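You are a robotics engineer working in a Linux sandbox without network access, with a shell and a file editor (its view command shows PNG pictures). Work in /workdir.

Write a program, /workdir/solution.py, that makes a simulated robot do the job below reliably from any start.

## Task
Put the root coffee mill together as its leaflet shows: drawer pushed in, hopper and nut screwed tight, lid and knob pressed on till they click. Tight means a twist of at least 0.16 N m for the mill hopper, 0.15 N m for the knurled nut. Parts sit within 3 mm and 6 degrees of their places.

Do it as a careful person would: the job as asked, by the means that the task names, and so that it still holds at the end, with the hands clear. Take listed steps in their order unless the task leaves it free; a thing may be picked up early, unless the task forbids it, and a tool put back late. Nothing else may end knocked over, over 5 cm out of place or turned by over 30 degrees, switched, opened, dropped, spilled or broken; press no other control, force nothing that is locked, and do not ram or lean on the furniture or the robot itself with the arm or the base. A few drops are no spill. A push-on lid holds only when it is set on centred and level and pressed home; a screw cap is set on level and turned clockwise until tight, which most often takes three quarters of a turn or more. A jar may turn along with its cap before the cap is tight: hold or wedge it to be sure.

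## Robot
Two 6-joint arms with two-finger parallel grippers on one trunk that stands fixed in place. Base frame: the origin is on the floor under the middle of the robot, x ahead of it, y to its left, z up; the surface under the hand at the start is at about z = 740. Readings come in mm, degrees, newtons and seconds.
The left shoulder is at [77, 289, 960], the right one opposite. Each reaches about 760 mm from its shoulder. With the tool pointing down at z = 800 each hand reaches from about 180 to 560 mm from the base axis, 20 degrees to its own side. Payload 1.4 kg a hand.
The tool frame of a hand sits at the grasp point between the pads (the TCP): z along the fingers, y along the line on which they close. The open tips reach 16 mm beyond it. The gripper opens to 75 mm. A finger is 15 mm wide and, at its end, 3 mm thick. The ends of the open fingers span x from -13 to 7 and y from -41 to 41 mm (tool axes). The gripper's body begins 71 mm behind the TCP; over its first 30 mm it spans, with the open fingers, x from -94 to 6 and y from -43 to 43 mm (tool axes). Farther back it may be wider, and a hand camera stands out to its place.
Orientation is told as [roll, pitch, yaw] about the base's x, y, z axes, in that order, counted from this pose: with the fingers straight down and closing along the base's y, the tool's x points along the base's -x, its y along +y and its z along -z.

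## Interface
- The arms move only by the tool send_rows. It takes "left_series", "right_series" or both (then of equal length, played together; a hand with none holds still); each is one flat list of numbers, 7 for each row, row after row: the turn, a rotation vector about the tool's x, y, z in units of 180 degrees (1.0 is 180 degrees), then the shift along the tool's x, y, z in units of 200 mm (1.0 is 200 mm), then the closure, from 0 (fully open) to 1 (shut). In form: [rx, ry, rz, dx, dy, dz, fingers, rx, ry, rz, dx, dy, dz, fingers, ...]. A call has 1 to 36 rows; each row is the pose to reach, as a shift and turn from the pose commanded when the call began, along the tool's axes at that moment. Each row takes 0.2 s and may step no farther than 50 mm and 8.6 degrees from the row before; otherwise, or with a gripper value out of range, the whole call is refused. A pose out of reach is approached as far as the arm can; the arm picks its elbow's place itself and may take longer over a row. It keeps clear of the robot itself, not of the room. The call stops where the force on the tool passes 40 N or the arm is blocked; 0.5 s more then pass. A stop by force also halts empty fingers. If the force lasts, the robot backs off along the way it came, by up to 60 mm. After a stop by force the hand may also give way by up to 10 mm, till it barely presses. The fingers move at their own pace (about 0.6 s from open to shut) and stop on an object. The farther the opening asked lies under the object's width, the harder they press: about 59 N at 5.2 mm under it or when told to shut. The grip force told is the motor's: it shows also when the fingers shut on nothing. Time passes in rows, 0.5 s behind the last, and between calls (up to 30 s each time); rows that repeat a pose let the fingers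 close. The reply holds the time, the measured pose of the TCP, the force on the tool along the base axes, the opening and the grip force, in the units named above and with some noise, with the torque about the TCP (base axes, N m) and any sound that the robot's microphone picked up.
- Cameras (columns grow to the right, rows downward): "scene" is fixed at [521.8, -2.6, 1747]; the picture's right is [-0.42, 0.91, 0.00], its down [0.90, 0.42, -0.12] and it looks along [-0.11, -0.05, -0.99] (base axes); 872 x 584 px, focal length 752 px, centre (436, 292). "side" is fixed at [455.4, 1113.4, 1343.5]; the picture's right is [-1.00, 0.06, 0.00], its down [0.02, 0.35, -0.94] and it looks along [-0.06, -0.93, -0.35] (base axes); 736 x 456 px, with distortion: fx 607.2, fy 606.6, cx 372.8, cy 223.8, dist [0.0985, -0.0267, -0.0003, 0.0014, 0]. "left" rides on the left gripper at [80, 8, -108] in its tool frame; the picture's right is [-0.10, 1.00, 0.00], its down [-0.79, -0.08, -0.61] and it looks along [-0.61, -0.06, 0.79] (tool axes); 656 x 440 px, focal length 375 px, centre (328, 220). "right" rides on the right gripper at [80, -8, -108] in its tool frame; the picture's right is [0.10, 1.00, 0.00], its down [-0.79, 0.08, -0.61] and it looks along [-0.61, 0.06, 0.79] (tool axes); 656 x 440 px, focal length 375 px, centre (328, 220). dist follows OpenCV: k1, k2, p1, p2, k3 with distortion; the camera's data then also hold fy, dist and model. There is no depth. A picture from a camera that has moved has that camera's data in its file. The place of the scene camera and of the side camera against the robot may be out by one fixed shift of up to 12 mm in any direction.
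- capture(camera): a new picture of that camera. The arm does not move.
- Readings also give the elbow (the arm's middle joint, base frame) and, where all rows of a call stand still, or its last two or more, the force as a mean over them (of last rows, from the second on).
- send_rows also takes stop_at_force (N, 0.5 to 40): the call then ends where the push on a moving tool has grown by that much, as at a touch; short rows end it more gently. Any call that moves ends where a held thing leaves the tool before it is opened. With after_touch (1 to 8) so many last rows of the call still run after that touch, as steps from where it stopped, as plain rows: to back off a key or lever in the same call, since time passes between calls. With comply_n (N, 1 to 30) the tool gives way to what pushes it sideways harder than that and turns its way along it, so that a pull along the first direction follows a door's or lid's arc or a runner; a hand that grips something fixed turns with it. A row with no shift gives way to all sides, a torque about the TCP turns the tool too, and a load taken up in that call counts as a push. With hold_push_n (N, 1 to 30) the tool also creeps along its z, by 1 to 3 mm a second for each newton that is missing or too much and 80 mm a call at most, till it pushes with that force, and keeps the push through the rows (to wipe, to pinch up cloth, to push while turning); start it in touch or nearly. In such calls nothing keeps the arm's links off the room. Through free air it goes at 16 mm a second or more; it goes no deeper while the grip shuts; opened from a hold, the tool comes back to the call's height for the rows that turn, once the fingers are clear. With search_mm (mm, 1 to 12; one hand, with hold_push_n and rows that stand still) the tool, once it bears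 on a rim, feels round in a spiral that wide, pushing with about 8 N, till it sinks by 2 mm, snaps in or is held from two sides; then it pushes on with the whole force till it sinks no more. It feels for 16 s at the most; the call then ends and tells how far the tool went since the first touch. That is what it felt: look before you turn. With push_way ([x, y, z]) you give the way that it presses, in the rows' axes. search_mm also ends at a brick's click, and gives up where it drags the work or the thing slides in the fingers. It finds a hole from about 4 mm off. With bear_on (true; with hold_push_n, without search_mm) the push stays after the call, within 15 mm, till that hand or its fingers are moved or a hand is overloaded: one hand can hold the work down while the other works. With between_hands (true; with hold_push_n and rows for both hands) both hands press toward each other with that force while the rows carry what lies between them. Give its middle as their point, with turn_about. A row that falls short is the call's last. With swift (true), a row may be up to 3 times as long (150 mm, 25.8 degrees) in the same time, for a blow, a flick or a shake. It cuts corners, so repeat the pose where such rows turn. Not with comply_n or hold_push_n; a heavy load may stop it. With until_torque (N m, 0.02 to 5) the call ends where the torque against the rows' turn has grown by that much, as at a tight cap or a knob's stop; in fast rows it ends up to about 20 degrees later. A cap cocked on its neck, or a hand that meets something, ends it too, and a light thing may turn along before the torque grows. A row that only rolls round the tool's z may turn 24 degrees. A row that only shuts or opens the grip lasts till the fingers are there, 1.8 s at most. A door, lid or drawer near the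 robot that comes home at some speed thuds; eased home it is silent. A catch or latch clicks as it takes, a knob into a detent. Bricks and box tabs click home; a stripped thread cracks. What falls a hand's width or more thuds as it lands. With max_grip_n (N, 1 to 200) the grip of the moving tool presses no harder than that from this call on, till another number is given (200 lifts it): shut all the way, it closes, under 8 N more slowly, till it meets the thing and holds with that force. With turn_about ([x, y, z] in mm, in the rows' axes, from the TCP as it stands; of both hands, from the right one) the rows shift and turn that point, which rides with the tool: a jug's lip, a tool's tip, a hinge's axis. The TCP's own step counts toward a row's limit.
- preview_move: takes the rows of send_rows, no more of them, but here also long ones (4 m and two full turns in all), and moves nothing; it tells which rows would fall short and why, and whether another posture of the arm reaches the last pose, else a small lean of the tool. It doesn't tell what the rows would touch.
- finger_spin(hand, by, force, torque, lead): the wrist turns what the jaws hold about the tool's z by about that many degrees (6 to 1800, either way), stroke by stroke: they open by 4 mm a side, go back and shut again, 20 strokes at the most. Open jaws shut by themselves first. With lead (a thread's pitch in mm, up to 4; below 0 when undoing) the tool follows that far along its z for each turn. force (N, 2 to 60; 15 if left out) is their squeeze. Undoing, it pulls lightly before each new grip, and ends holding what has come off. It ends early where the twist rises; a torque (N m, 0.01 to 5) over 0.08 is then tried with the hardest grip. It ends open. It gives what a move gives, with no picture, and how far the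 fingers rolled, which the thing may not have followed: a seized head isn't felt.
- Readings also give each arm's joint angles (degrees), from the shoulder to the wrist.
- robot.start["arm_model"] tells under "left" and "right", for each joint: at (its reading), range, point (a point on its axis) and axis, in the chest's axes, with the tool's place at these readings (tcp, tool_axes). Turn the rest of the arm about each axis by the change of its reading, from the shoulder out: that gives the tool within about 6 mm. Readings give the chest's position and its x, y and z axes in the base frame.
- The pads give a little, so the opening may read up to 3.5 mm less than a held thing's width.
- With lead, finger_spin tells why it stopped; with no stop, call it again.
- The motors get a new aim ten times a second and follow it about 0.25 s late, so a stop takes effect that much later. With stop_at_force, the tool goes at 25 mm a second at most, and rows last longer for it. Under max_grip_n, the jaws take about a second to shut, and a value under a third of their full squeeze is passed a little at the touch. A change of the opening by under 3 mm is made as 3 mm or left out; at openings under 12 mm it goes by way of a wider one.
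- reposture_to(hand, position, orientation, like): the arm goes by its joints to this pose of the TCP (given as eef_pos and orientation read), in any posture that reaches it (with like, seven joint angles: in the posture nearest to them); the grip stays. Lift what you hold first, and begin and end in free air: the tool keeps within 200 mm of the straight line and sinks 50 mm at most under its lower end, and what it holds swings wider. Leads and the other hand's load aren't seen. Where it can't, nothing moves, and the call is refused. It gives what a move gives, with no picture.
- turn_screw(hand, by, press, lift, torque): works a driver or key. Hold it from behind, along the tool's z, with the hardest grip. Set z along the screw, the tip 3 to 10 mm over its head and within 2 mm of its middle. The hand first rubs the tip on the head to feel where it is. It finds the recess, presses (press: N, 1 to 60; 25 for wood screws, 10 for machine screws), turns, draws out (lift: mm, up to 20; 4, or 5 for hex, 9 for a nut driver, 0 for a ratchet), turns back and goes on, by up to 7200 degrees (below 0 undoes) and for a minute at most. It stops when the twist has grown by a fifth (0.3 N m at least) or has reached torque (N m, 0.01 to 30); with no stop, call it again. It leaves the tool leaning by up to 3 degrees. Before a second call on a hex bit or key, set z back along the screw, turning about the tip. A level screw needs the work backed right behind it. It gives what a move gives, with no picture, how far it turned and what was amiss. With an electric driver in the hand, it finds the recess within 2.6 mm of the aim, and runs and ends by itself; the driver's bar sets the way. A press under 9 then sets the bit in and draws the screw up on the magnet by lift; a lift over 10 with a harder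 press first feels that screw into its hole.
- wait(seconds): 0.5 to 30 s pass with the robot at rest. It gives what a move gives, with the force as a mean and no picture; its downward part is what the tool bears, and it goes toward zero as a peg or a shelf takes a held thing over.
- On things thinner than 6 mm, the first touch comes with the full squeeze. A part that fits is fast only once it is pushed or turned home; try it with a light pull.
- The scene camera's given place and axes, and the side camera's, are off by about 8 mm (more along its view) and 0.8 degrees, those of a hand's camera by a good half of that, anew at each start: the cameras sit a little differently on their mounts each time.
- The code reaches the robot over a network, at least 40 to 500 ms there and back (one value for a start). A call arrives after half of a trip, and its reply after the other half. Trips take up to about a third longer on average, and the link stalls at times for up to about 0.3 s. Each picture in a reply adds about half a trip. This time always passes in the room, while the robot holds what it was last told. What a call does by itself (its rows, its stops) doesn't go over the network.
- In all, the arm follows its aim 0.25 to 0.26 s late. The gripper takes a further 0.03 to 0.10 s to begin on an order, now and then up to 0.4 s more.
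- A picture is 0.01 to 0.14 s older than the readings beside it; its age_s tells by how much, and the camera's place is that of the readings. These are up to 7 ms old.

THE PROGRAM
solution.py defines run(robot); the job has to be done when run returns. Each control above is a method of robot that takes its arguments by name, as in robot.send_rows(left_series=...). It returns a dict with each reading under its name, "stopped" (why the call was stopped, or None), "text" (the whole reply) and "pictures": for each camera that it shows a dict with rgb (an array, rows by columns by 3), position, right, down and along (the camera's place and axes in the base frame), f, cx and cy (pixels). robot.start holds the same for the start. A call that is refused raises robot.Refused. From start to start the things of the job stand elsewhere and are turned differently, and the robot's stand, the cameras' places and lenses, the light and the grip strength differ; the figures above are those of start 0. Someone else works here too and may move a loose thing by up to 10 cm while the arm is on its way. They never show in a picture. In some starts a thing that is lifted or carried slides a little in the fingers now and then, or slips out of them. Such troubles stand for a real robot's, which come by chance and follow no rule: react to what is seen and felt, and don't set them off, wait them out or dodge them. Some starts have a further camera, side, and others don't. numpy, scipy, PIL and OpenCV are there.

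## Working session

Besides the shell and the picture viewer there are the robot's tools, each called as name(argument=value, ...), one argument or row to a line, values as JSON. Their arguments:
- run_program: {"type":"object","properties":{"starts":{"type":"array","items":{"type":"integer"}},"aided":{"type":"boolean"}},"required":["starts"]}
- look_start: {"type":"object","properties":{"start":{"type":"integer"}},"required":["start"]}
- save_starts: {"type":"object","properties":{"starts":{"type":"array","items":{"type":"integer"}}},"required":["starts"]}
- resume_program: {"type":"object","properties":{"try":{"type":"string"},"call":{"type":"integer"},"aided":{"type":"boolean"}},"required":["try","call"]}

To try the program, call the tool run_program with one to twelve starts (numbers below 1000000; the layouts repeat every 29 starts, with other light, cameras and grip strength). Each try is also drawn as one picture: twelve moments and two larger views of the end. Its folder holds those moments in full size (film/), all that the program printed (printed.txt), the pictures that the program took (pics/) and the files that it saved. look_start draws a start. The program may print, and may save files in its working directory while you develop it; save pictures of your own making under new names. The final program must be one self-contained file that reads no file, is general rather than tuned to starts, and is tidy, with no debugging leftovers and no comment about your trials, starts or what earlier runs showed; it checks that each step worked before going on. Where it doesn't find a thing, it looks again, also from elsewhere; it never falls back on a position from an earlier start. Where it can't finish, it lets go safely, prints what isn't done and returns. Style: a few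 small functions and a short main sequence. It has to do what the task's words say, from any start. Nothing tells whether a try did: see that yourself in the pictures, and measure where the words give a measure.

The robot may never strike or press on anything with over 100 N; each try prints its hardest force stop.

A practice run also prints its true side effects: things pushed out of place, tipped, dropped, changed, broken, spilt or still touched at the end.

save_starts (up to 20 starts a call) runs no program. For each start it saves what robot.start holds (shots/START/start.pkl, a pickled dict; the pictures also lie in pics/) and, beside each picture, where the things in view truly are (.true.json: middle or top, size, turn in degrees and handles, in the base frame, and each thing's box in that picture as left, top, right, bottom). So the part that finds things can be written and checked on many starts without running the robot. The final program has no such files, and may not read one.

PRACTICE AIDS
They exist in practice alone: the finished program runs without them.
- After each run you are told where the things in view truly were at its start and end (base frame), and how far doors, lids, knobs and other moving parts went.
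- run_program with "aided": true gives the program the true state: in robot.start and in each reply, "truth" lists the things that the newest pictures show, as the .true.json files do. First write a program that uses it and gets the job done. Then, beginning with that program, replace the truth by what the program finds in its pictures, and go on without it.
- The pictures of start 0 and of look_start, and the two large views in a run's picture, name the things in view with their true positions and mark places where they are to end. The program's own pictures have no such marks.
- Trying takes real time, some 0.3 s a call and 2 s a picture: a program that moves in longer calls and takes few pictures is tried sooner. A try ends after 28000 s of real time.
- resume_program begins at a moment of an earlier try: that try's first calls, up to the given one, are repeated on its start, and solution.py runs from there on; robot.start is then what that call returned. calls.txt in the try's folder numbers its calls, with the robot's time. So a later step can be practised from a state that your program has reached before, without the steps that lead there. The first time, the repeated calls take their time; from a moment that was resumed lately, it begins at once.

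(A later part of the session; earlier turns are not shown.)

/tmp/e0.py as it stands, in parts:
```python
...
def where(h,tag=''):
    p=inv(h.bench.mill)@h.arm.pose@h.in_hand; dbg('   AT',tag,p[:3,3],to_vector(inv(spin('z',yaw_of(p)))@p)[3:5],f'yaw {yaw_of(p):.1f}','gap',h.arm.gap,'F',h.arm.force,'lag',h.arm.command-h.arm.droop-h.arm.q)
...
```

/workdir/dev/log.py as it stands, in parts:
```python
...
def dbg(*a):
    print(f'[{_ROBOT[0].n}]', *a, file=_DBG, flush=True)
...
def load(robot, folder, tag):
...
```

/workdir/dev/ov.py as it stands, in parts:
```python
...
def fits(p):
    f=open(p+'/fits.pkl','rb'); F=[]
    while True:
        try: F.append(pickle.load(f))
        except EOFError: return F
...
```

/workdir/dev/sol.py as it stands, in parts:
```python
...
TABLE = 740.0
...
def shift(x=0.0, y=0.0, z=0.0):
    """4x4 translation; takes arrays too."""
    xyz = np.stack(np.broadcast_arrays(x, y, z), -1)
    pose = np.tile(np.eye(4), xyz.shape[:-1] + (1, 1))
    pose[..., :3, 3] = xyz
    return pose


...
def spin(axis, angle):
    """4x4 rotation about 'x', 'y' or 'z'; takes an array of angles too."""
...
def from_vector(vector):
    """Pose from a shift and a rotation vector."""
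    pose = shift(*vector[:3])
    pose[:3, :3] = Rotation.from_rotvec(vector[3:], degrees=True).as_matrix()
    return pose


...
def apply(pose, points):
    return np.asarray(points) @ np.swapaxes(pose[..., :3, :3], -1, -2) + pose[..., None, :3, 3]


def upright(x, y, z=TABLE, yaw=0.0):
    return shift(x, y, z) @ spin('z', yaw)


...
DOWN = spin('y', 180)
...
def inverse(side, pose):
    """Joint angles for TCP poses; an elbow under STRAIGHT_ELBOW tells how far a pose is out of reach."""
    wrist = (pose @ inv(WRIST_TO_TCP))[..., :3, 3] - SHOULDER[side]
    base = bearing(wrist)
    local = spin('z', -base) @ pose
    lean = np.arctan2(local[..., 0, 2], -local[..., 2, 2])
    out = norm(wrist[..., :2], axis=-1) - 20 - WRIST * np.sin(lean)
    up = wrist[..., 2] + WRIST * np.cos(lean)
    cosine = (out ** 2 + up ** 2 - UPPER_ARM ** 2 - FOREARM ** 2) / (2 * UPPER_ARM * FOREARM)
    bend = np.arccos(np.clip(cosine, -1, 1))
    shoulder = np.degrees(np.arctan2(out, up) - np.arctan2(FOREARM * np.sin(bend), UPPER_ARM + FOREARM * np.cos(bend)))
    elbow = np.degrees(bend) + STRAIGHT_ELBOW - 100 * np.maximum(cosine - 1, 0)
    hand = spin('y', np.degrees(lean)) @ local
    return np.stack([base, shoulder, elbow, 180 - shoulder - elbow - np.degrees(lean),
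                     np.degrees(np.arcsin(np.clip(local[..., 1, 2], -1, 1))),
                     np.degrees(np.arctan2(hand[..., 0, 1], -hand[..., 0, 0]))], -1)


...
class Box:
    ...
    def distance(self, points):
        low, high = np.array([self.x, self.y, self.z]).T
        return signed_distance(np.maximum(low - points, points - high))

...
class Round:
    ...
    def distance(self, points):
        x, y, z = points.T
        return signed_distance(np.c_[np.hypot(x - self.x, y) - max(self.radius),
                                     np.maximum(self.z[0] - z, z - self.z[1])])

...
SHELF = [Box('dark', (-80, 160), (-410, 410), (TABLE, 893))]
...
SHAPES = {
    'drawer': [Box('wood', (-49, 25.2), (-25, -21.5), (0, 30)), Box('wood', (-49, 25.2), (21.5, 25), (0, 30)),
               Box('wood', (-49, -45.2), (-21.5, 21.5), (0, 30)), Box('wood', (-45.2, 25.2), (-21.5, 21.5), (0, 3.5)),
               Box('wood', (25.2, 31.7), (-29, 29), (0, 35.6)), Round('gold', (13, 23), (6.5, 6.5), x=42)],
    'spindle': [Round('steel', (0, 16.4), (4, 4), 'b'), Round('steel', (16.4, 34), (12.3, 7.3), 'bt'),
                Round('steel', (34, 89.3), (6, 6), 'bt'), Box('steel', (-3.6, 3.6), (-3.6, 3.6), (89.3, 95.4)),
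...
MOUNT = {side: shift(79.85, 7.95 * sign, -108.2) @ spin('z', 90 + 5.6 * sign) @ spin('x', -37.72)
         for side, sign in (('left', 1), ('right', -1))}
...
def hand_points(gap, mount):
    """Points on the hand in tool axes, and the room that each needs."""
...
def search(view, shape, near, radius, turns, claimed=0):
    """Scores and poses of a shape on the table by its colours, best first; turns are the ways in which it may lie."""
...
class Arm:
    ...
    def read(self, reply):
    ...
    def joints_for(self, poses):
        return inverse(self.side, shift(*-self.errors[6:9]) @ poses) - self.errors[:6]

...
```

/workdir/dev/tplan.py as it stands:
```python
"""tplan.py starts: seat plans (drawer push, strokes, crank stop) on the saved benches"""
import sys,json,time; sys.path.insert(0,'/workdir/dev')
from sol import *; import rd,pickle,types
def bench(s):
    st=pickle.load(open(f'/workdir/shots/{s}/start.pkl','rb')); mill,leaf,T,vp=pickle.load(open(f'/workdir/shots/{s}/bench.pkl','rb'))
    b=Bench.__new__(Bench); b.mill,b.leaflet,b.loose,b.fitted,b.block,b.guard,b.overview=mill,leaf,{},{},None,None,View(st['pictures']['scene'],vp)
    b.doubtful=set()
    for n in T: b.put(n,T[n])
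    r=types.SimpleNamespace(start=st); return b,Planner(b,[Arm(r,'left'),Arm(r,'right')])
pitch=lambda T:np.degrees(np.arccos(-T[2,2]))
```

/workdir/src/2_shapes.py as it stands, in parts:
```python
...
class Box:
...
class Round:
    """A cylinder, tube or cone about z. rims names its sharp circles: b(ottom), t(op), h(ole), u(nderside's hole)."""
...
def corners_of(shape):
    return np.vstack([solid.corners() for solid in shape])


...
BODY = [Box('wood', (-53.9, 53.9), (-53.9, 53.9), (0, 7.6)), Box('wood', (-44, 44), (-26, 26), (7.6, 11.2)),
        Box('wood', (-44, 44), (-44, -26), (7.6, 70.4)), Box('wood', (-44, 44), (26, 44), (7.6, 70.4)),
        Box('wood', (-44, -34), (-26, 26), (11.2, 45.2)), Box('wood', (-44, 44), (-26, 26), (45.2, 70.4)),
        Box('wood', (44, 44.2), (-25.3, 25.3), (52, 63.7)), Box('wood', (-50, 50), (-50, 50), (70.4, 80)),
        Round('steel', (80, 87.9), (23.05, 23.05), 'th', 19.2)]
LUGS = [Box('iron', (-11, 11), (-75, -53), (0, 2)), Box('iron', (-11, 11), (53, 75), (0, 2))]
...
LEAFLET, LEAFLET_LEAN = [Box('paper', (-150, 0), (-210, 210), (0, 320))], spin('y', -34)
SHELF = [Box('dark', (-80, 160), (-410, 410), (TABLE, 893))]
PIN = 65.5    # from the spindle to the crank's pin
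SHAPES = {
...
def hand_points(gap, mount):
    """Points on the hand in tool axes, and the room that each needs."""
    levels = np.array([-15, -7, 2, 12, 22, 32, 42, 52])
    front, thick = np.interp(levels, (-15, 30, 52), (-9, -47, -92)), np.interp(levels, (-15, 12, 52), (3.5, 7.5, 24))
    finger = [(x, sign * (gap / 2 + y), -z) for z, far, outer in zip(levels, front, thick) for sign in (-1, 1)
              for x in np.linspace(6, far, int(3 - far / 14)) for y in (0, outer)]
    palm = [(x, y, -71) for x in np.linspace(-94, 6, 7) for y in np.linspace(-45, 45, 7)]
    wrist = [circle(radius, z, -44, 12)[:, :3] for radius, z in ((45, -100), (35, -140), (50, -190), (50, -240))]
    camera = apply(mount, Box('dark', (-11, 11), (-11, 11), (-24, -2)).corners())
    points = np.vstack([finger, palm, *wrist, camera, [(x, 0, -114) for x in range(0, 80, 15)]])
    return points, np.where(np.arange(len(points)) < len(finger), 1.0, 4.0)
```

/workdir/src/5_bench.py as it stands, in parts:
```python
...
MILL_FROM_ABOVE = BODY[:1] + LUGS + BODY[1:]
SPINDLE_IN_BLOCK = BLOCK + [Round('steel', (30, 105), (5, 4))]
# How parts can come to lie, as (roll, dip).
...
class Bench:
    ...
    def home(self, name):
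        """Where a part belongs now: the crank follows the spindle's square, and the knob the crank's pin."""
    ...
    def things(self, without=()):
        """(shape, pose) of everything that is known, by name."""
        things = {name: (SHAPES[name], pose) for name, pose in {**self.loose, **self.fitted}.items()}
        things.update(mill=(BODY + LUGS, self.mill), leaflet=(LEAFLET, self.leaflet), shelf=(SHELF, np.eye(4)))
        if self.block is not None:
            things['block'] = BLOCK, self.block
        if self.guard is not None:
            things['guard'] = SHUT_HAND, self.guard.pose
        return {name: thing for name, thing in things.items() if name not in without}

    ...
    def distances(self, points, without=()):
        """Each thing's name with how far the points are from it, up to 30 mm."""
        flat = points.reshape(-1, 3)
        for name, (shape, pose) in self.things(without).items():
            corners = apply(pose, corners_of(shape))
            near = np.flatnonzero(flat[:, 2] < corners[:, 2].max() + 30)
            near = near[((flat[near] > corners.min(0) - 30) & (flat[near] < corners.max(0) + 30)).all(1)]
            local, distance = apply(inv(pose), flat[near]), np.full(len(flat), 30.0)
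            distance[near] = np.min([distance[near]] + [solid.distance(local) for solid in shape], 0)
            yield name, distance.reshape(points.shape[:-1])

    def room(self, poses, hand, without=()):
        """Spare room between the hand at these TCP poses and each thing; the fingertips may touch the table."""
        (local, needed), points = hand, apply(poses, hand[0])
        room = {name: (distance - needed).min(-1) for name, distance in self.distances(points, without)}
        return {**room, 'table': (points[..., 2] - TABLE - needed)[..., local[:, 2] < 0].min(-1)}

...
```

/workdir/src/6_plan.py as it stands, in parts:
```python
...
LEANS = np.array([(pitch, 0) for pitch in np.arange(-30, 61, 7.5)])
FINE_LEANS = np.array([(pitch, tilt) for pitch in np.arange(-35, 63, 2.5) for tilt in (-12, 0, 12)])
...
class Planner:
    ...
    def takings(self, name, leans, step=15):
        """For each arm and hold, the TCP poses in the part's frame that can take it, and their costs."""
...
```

View /tmp/a.png

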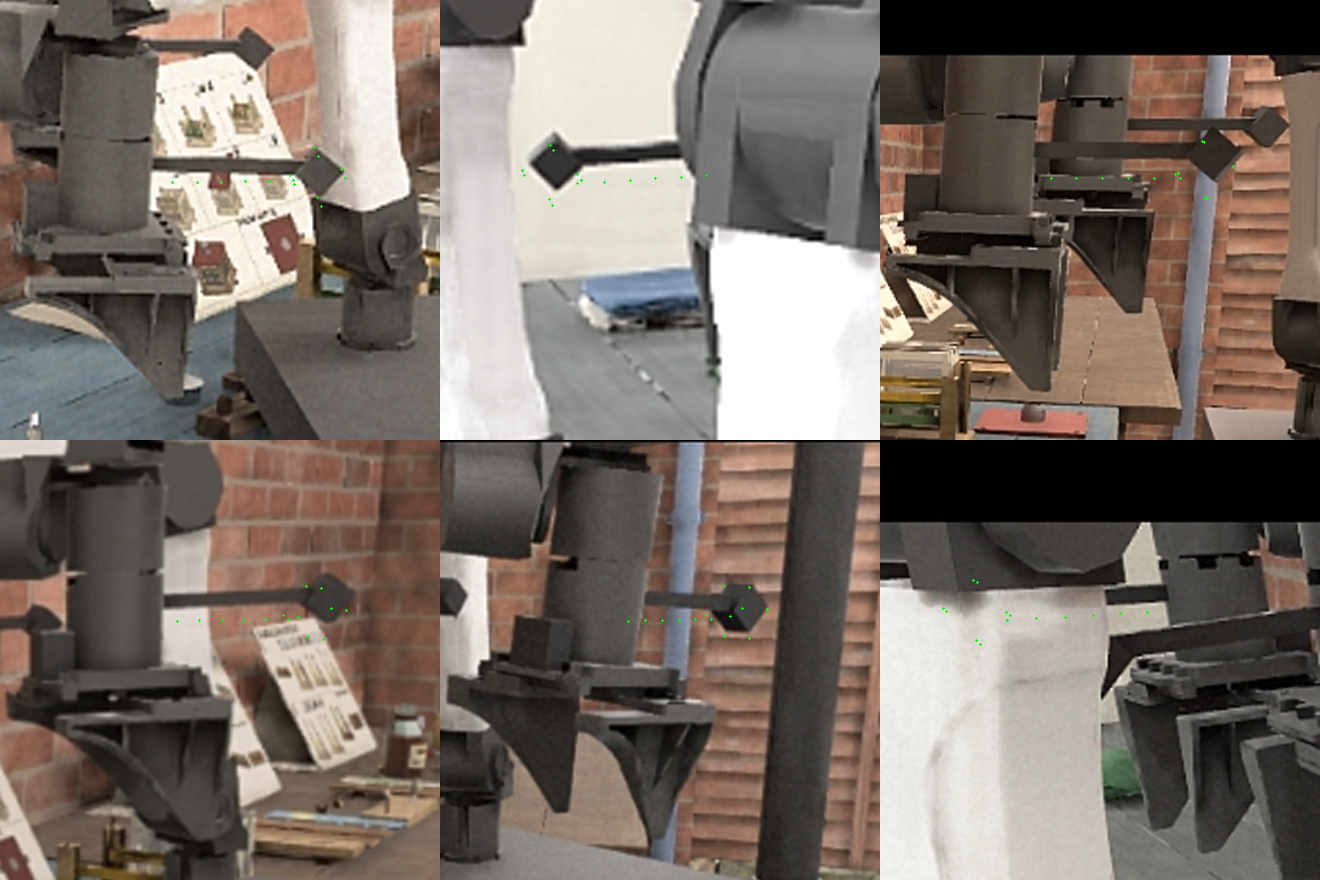

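```bash
cd /workdir/dev; export OMP_NUM_THREADS=1; cat > /tmp/p.py <<'E'
import sys,pickle; sys.path.insert(0,'/workdir/dev'); import rd, ov
from sol import *
np.set_printoptions(precision=0,suppress=True,linewidth=170)
L=rd.load('/workdir/runs/035_start18',False); s='right'
def pose(o):
    r,p,y=o[s+'_orientation']; return shift(*o[s+'_eef_pos'])@spin('z',y)@spin('y',p)@spin('x',r)@DOWN
for n in (202,204,205,206,208,209,213,214):
    kw,o=L[n][1:]; last=next(l[2] for l in L[n-1::-1] if 'left_eef_pos' in l[2])
    R=np.array(kw[s+'_series']).reshape(-1,7); P=pose(last)@np.array([from_vector(np.r_[r[3:6]*200,r[:3]*180]) for r in R])
    print(n,np.array(last[s+'_eef_pos']),'->',[P[k,:3,3] for k in (0,2,4,6,8,len(P)-1)],'=>',np.array(o[s+'_eef_pos']),np.array(o[s+'_orientation']))
print(L[206][2]['text'][:700])
E
python3 /tmp/p.py | sed 's/array//g'; python3 -c "
import cv2,glob; f=sorted(glob.glob('/workdir/runs/035_start18/film/*'))[-1]; im=cv2.imread('/workdir/runs/035_start18/film.png'); print(im.shape); cv2.imwrite('/tmp/a.png',im[im.shape[0]*3//5:])"
```

```text
202 [754. -87. 800.] -> [([762., -94., 830.]), ([750., -90., 798.]), ([741., -84., 771.]), ([756., -98., 821.]), ([749., -91., 797.]), ([749., -91., 796.])] => [748. -91. 791.] [  0. -63.  16.]
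204 [748. -91. 792.] -> [([740., -85., 768.]), ([749., -92., 804.]), ([756., -99., 841.]), ([741., -85., 791.]), ([749., -91., 817.]), ([749., -92., 817.])] => [743. -91. 804.] [  0. -61.  16.]
205 [743. -91. 804.] -> [([733., -84., 776.]), ([748., -98., 827.]), ([740., -91., 808.]), ([732., -84., 785.]), ([747., -98., 834.]), ([740., -91., 809.])] => [743. -90. 814.] [  0. -61.  16.]
206 [743. -90. 814.] -> [([741., -90., 824.]), ([734., -88., 872.]), ([692., -42., 880.]), ([640.,  -8., 885.]), ([581.,  14., 886.]), ([364.,   5., 809.])] => [741. -88. 824.] [ -1. -63.  18.]
208 [741. -89. 824.] -> [([733., -81., 801.]), ([741., -88., 836.]), ([747., -96., 871.]), ([734., -81., 823.]), ([741., -88., 848.]), ([741., -88., 848.])] => [741. -87. 823.] [  0. -63.  17.]
209 [741. -87. 823.] -> [([748., -91., 821.]), ([740., -84., 786.]), ([755., -98., 836.]), ([748., -91., 811.]), ([741., -85., 789.]), ([748., -91., 811.])] => [742. -91. 819.] [  0. -61.  16.]
213 [746. -95. 791.] -> [([736., -88., 769.]), ([ 753., -102.,  829.]), ([745., -95., 812.]), ([737., -88., 790.]), ([ 752., -102.,  839.]), ([745., -95., 814.])] => [746. -96. 818.] [ -0. -61.  15.]
214 [746. -96. 818.] -> [([746., -96., 829.]), ([741., -98., 879.]), ([ 730., -101.,  939.]), ([ 711., -106.,  997.]), ([ 686., -114., 1052.]), ([ 146., -540., 1066.])] => [744. -96. 819.] [  0. -61.  15.]
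t: 715.5
left_eef_pos: [120.7, 524.1, 1059.5]
left_orientation: [0.5, -15.2, 74.9]
left_contact_force: [-0.2, 0.2, 1.5]
left_ft_torque: [0.0, 0.0, 0.01]
left_finger_gap: 30.0
left_grip_force: 0.0
left_joint angles: [-74.5, -10.2, 0.0, 94.8, 80.2, 90.6, 0.3]
left_elbow: [53.0, 273.8, 1220.0]
right_eef_pos: [740.8, -88.2, 823.5]
right_orientation: [-0.9, -63.4, 17.8]
right_contact_force: [-11.4, -3.8, -1.6]
right_ft_torque: [0.12, -0.54, 0.1]
right_finger_gap: 56.8
right_grip_force: 57.5
right_joint angles: [17.4, 74.0, 0.0, 44.1, -1.5, 90.5, -0.2]
right_elbow: [320.9, -218.0, 1032.8]
right joints allow a turn about the tool's z of: [110.0, -120.0]
chest position: [0.0, 0.1, 959.9]
chest axes:
(1000, 1280, 3)
```

View /tmp/a.png

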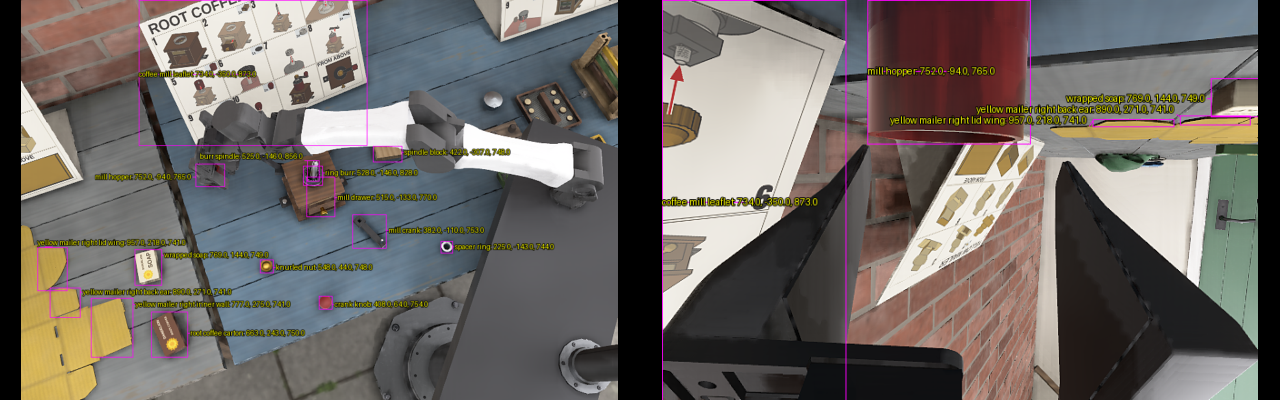

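```bash
cd /workdir/dev; export OMP_NUM_THREADS=1; cat > /tmp/p.py <<'E'
import sys,pickle,glob,re; sys.path.insert(0,'/workdir/dev'); import rd, ov
from sol import *
np.set_printoptions(precision=2,suppress=True,linewidth=170)
out=[]
for p in sorted(glob.glob('/workdir/runs/0[23][0-9]*')):
    if int(p.split('/')[3][:3])<26 or not glob.glob(p+'/fits.pkl'): continue
    txt=open(p+'/dbg.txt').read(); V={}
    for f in ov.fits(p):
        if f['name'] in SHAPES and f['support']>0.4 and abs(f['pose'][2,3]-TABLE)<6 and f['view'][2,3]<TABLE+45: V[f['n']]=f
    for n,f in V.items():
        v=f['view']; h=v[2,3]-f['pose'][2,3]; m=re.search(r'\[%d\]   follow \w \d+ miss (\[.*\])'%(n-1),txt)
        out.append((h,p[14:],n,f['name'],v[2,:3],m and m[1]))
for o in sorted(out,key=lambda o:o[0])[:32]: print(round(o[0],1),*o[1:])
E
python3 /tmp/p.py
```

```text
20.2 034_start7 490 spacer [0.14 0.99 0.01] [-0.8 -2.1  0.2]
23.6 034_start7 471 spacer [-0.1   0.99  0.02] [ 6.5 -6.2  7.6]
24.2 034_start7 452 spacer [-0.1   0.99  0.02] [ 7.1 -6.2  7.4]
25.6 034_start7 433 spacer [-0.1   1.    0.01] [ 6.8 -7.2  8.5]
31.4 035_start7 137 hopper [0.07 1.   0.  ] [-0.2  0.5 -2.7]
32.2 032_start7 193 hopper [ 0.07  1.   -0.  ] [ 0.1  1.3 -2.5]
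35.8 026_start1 347 crank [ 0.06  0.99 -0.12] [1.9 1.1 3.2]
36.3 034_start7 125 hopper [0.07 1.   0.01] [-1.  -0.7  2.7]
37.7 035_start18 201 hopper [-0.08  0.98  0.19] [ 3.4 -0.4  9.1]
38.7 035_start9 165 hopper [ 0.08  1.   -0.  ] [ 0.4 -0.3  0.6]
40.4 026_start4 101 burr [-0.06  0.99 -0.13] [ 0.6 -0.1 -0.1]
41.2 035_start9 190 hopper [0.08 1.   0.  ] [0.  0.1 3.1]
41.6 035_start7 330 spacer [0.13 0.99 0.06] [ 4.  -2.5 11. ]
43.7 034_start7 469 spacer [-0.09  1.    0.  ] [ 6.4 -4.   5.8]
44.0 034_start7 450 spacer [-0.09  1.    0.01] [ 6.7 -3.5  7.3]
```

```bash
cd /workdir/dev; export OMP_NUM_THREADS=1; cat > /tmp/p.py <<'E'
import sys,pickle,glob,re; sys.path.insert(0,'/workdir/dev'); import rd, ov
from sol import *
np.set_printoptions(precision=0,suppress=True,linewidth=170)
L=rd.load('/workdir/runs/035_start21',False); s='right'
def pose(o):
    r,p,y=o[s+'_orientation']; return shift(*o[s+'_eef_pos'])@spin('z',y)@spin('y',p)@spin('x',r)@DOWN
n=82; kw,o=L[n][1:]; last=next(l[2] for l in L[n-1::-1] if 'left_eef_pos' in l[2]); t=o['text']; print(t[t.index('out of reach')-30:][:400])
R=np.array(kw[s+'_series']).reshape(-1,7); P=pose(last)@np.array([from_vector(np.r_[r[3:6]*200,r[:3]*180]) for r in R]); pts=hand_points(50,MOUNT[s])[0]
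for k in list(range(12,len(P),2))+[-1]:
    T=P[k] if k>=0 else pose(o); d=SHELF[0].distance(apply(T,pts)); print(k+1,T[:3,3],inverse(s,T),'min',d.min().round(),pts[d.argmin()],'cam',apply(T@MOUNT[s],[(0,0,-12)])[0])
E
python3 /tmp/p.py; grep -l "robot's body" ../runs/*/dbg.txt; cat dry.py
```

```text
0, -306.9, 1222.2]
right hand out of reach, approached as far as the arm can: row 17 (row 17: the arm would meet the robot's body; short by 3.0 mm and 1.0 degrees)
right joints allow a turn about the tool's z of: [120.0, 0.0]
chest position: [0.2, -0.1, 960.0]
chest axes: [[1.0, 0.0, 0.0], [0.0, 1.0, 0.0], [0.0, 0.0, 1.0]]
13 [ 201. -210.  891.] [ 30. -11. 135.  55.   1.   6.] min 23.0 [ 6. 31. -2.] cam [ 124. -256. 1007.]
15 [ 198. -206.  859.] [ 31.  -6. 139.  48.   2.   7.] min 17.0 [  6.  41. -32.] cam [ 125. -252.  978.]
17 [ 203. -214.  860.] [ 30.  -9. 141.  45.  -0.   5.] min 19.0 [  6.  45. -42.] cam [ 122. -260.  973.]
19 [ 198. -206.  859.] [ 31.  -6. 139.  47.   2.   7.] min 17.0 [  6.  41. -32.] cam [ 125. -252.  978.]
21 [ 203. -213.  860.] [ 30.  -9. 141.  46.  -0.   5.] min 19.0 [  6.  45. -42.] cam [ 123. -260.  973.]
23 [ 199. -207.  859.] [ 31.  -6. 139.  47.   2.   7.] min 17.0 [  6.  41. -32.] cam [ 125. -253.  978.]
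25 [ 202. -213.  860.] [ 30.  -9. 141.  46.   0.   6.] min 19.0 [  6.  45. -42.] cam [ 123. -259.  974.]
27 [ 201. -210.  859.] [ 30.  -8. 140.  47.   1.   6.] min 18.0 [  6.  41. -32.] cam [ 124. -256.  976.]
0 [ 199. -208.  862.] [ 30.  -7. 139.  47.   1.   6.] min 17.0 [  6.  41. -32.] cam [ 124. -255.  979.]
../runs/035_start21/dbg.txt
"""dry.py starts: the planner alone through the whole job"""
from tplan import *
import os
pit=lambda T:np.degrees(np.arctan2(-T[2,0],-T[2,2]))
for s in map(int,sys.argv[1:]):
    if not os.path.exists(f'/workdir/shots/{s}/bench.pkl'): continue
    b,P=bench(s); t0=time.time(); out=f'{s:2d} {b.mill[0,3]:.0f},{b.mill[1,3]:.0f},{yaw_of(b.mill):.0f}'; rnd=np.random.default_rng(s)
    for n in SHAPES:
        try:
            if n=='knob':
                d=P.handy_crank_direction(); out+=f' | dir {d}'; b.fitted['crank']=b.about_axis(d)@b.mill@HOMES['crank']
            for k in range(6):
                c=P.next_carry(n); e=min(c.arm.joints_for(p@c.tool)[2] for p in (b.loose[c.name],c.goal))
                if not c.fits or c.cost>8 or e<40 or n=='knob': out+=f' | {c.name[:4]}{"" if c.fits else "~"} {c.arm.side[0]}{pit(c.goal@c.tool):.0f} c{c.cost:.0f} e{e:.0f}'
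                if not c.fits: b.put(c.name,c.goal)
                else: break
        except Trouble as e: out+=' | !!'+str(e)
        del b.loose[n]; b.fitted[n]=b.home(n) if n!='crank' else c.goal
        if n=='spindle': b.fitted[n]=b.fitted[n]@spin('z',rnd.uniform(0,90))
        try:
            if n=='drawer': P.drawer_push()
            if n=='hopper': P.stroke(n)
            if n=='nut': P.stroke(n); b.fitted['crank']=b.fitted['crank']@spin('z',-45); P.crank_stop()
        except Trouble as e: out+=' | !!'+str(e)
    print(out,f'{time.time()-t0:.0f}s',flush=True)
```

```bash
cd /workdir; export OMP_NUM_THREADS=1; cat dev/tplan.py | head -30; cat > /tmp/ed2.py <<'E'
import sys; sys.path.insert(0,'/tmp'); from e import sub
S,B,P,H,J='src/2_shapes.py','src/5_bench.py','src/6_plan.py','src/7_hands.py','src/8_job.py'
sub(S,"SHELF = [Box('dark', (-80, 160), (-410, 410), (TABLE, 893))]\n","""TRUNK = [Box('dark', (-410, 410), (-100, 140), (0, 153)), *(Round('dark', (153, 280), (58, 58), x=x) for x in (-300, 300))]
TRUNK_POSE = upright(60, 0, yaw=90)
""")
sub(S,'''    camera = apply(mount, Box('dark', (-11, 11), (-11, 11), (-24, -2)).corners())
    points = np.vstack([finger, palm, *wrist, camera, [(x, 0, -114) for x in range(0, 80, 15)]])
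    return points, np.where(np.arange(len(points)) < len(finger), 1.0, 4.0)
''','''    stalk, camera = [(x, 0, -118) for x in range(0, 80, 10)], apply(mount, [(0, 0, -12)])
    groups = (finger, 1.0), (np.vstack([palm, *wrist]), 4.0), (stalk, 10.0), (camera, 25.0)
    return np.vstack([group for group, _ in groups]), np.concatenate([[room] * len(group) for group, room in groups])
''')
sub(B,"leaflet=(LEAFLET, self.leaflet), shelf=(SHELF, np.eye(4)))","leaflet=(LEAFLET, self.leaflet), trunk=(TRUNK, TRUNK_POSE))")
sub(B,"'shelf'","'trunk'"); sub(H,"'shelf'","'trunk'")
sub(B,'''        """Each thing's name with how far the points are from it, up to 30 mm."""
        flat = points.reshape(-1, 3)
        for name, (shape, pose) in self.things(without).items():
            corners = apply(pose, corners_of(shape))
            near = np.flatnonzero(flat[:, 2] < corners[:, 2].max() + 30)
            near = near[((flat[near] > corners.min(0) - 30) & (flat[near] < corners.max(0) + 30)).all(1)]
            local, distance = apply(inv(pose), flat[near]), np.full(len(flat), 30.0)
''','''        """Each thing's name with how far the points are from it; the mill counts as a solid block."""
        flat = points.reshape(-1, 3)
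        for name, (shape, pose) in self.things(without).items():
            shape = MILL_BLOCK if name == 'mill' else shape
            corners = apply(pose, corners_of(shape))
            near = np.flatnonzero(flat[:, 2] < corners[:, 2].max() + 44)
            near = near[((flat[near] > corners.min(0) - 44) & (flat[near] < corners.max(0) + 44)).all(1)]
            local, distance = apply(inv(pose), flat[near]), np.full(len(flat), 60.0)
''')
sub(B,"SPINDLE_IN_BLOCK = ","MILL_BLOCK = [BODY[0], Box('wood', (-50, 50), (-50, 50), (0, 80)), BODY[-1], *LUGS]\nSPINDLE_IN_BLOCK = ")
E
python3 /tmp/ed2.py; dev/build.sh dev/log.py; cd dev; cat > tight.py <<'E'
from tplan import *
for s in map(int,sys.argv[1:]):
    b,P=bench(s); out=''
    for n in SHAPES:
        best=(np.inf,)
        for leans,step in ((LEANS,15),(FINE_LEANS,4)):
            if best[0]<6: break
            loose=b.loose; b.loose={k:v for k,v in loose.items() if k in (n,'spindle')}
            for arm,hold,tools,cost in P.takings(n,leans,step):
                T=b.loose[n]@tools[0]; r=b.room(T[None],hand_points(hold.opening,arm.mount),[n])
                if cost[0]<best[0]: best=(round(cost[0],1),arm.side[0],arm.joints_for(T).round().astype(int).tolist(),'pitch %.0f tilt %.0f'%tuple(np.degrees(np.arcsin([-T[2,0],T[2,1]]))),{k:round(float(v[0]),1) for k,v in r.items() if v[0]<4})
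            b.loose=loose
        if best[0]>7: print(s,n,b.loose[n][:2,3].round(),*best,flush=True)
        del b.loose[n]; b.fitted[n]=b.home(n)
E
(python3 tight.py $(seq 0 14) > /tmp/t1) & python3 tight.py $(seq 15 28) > /tmp/t2; wait; cat /tmp/t1 /tmp/t2
```

```text
"""tplan.py starts: seat plans (drawer push, strokes, crank stop) on the saved benches"""
import sys,json,time; sys.path.insert(0,'/workdir/dev')
from sol import *; import rd,pickle,types
def bench(s):
    st=pickle.load(open(f'/workdir/shots/{s}/start.pkl','rb')); mill,leaf,T,vp=pickle.load(open(f'/workdir/shots/{s}/bench.pkl','rb'))
    b=Bench.__new__(Bench); b.mill,b.leaflet,b.loose,b.fitted,b.block,b.guard,b.overview=mill,leaf,{},{},None,None,View(st['pictures']['scene'],vp)
    b.doubtful=set()
    for n in T: b.put(n,T[n])
    r=types.SimpleNamespace(start=st); return b,Planner(b,[Arm(r,'left'),Arm(r,'right')])
pitch=lambda T:np.degrees(np.arccos(-T[2,2]))
18 hopper [754. -90.] 7.7 r [17, 78, 42, -4, 6, -16] pitch 60 tilt -12 {'spindle': 0.3}
20 nut [703. -45.] 7.2 r [22, 79, 40, 10, 6, -20] pitch 49 tilt -12 {}Traceback (most recent call last):
  File "/workdir/dev/tight.py", line 3, in <module>
    b,P=bench(s); out=''
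        ~~~~~^^^
  File "/workdir/dev/tplan.py", line 5, in bench
    st=pickle.load(open(f'/workdir/shots/{s}/start.pkl','rb')); mill,leaf,T,vp=pickle.load(open(f'/workdir/shots/{s}/bench.pkl','rb'))
                                                                                           ~~~~^^^^^^^^^^^^^^^^^^^^^^^^^^^^^^^^^^^^^^
FileNotFoundError: [Errno 2] No such file or directory: '/workdir/shots/4/bench.pkl'
```

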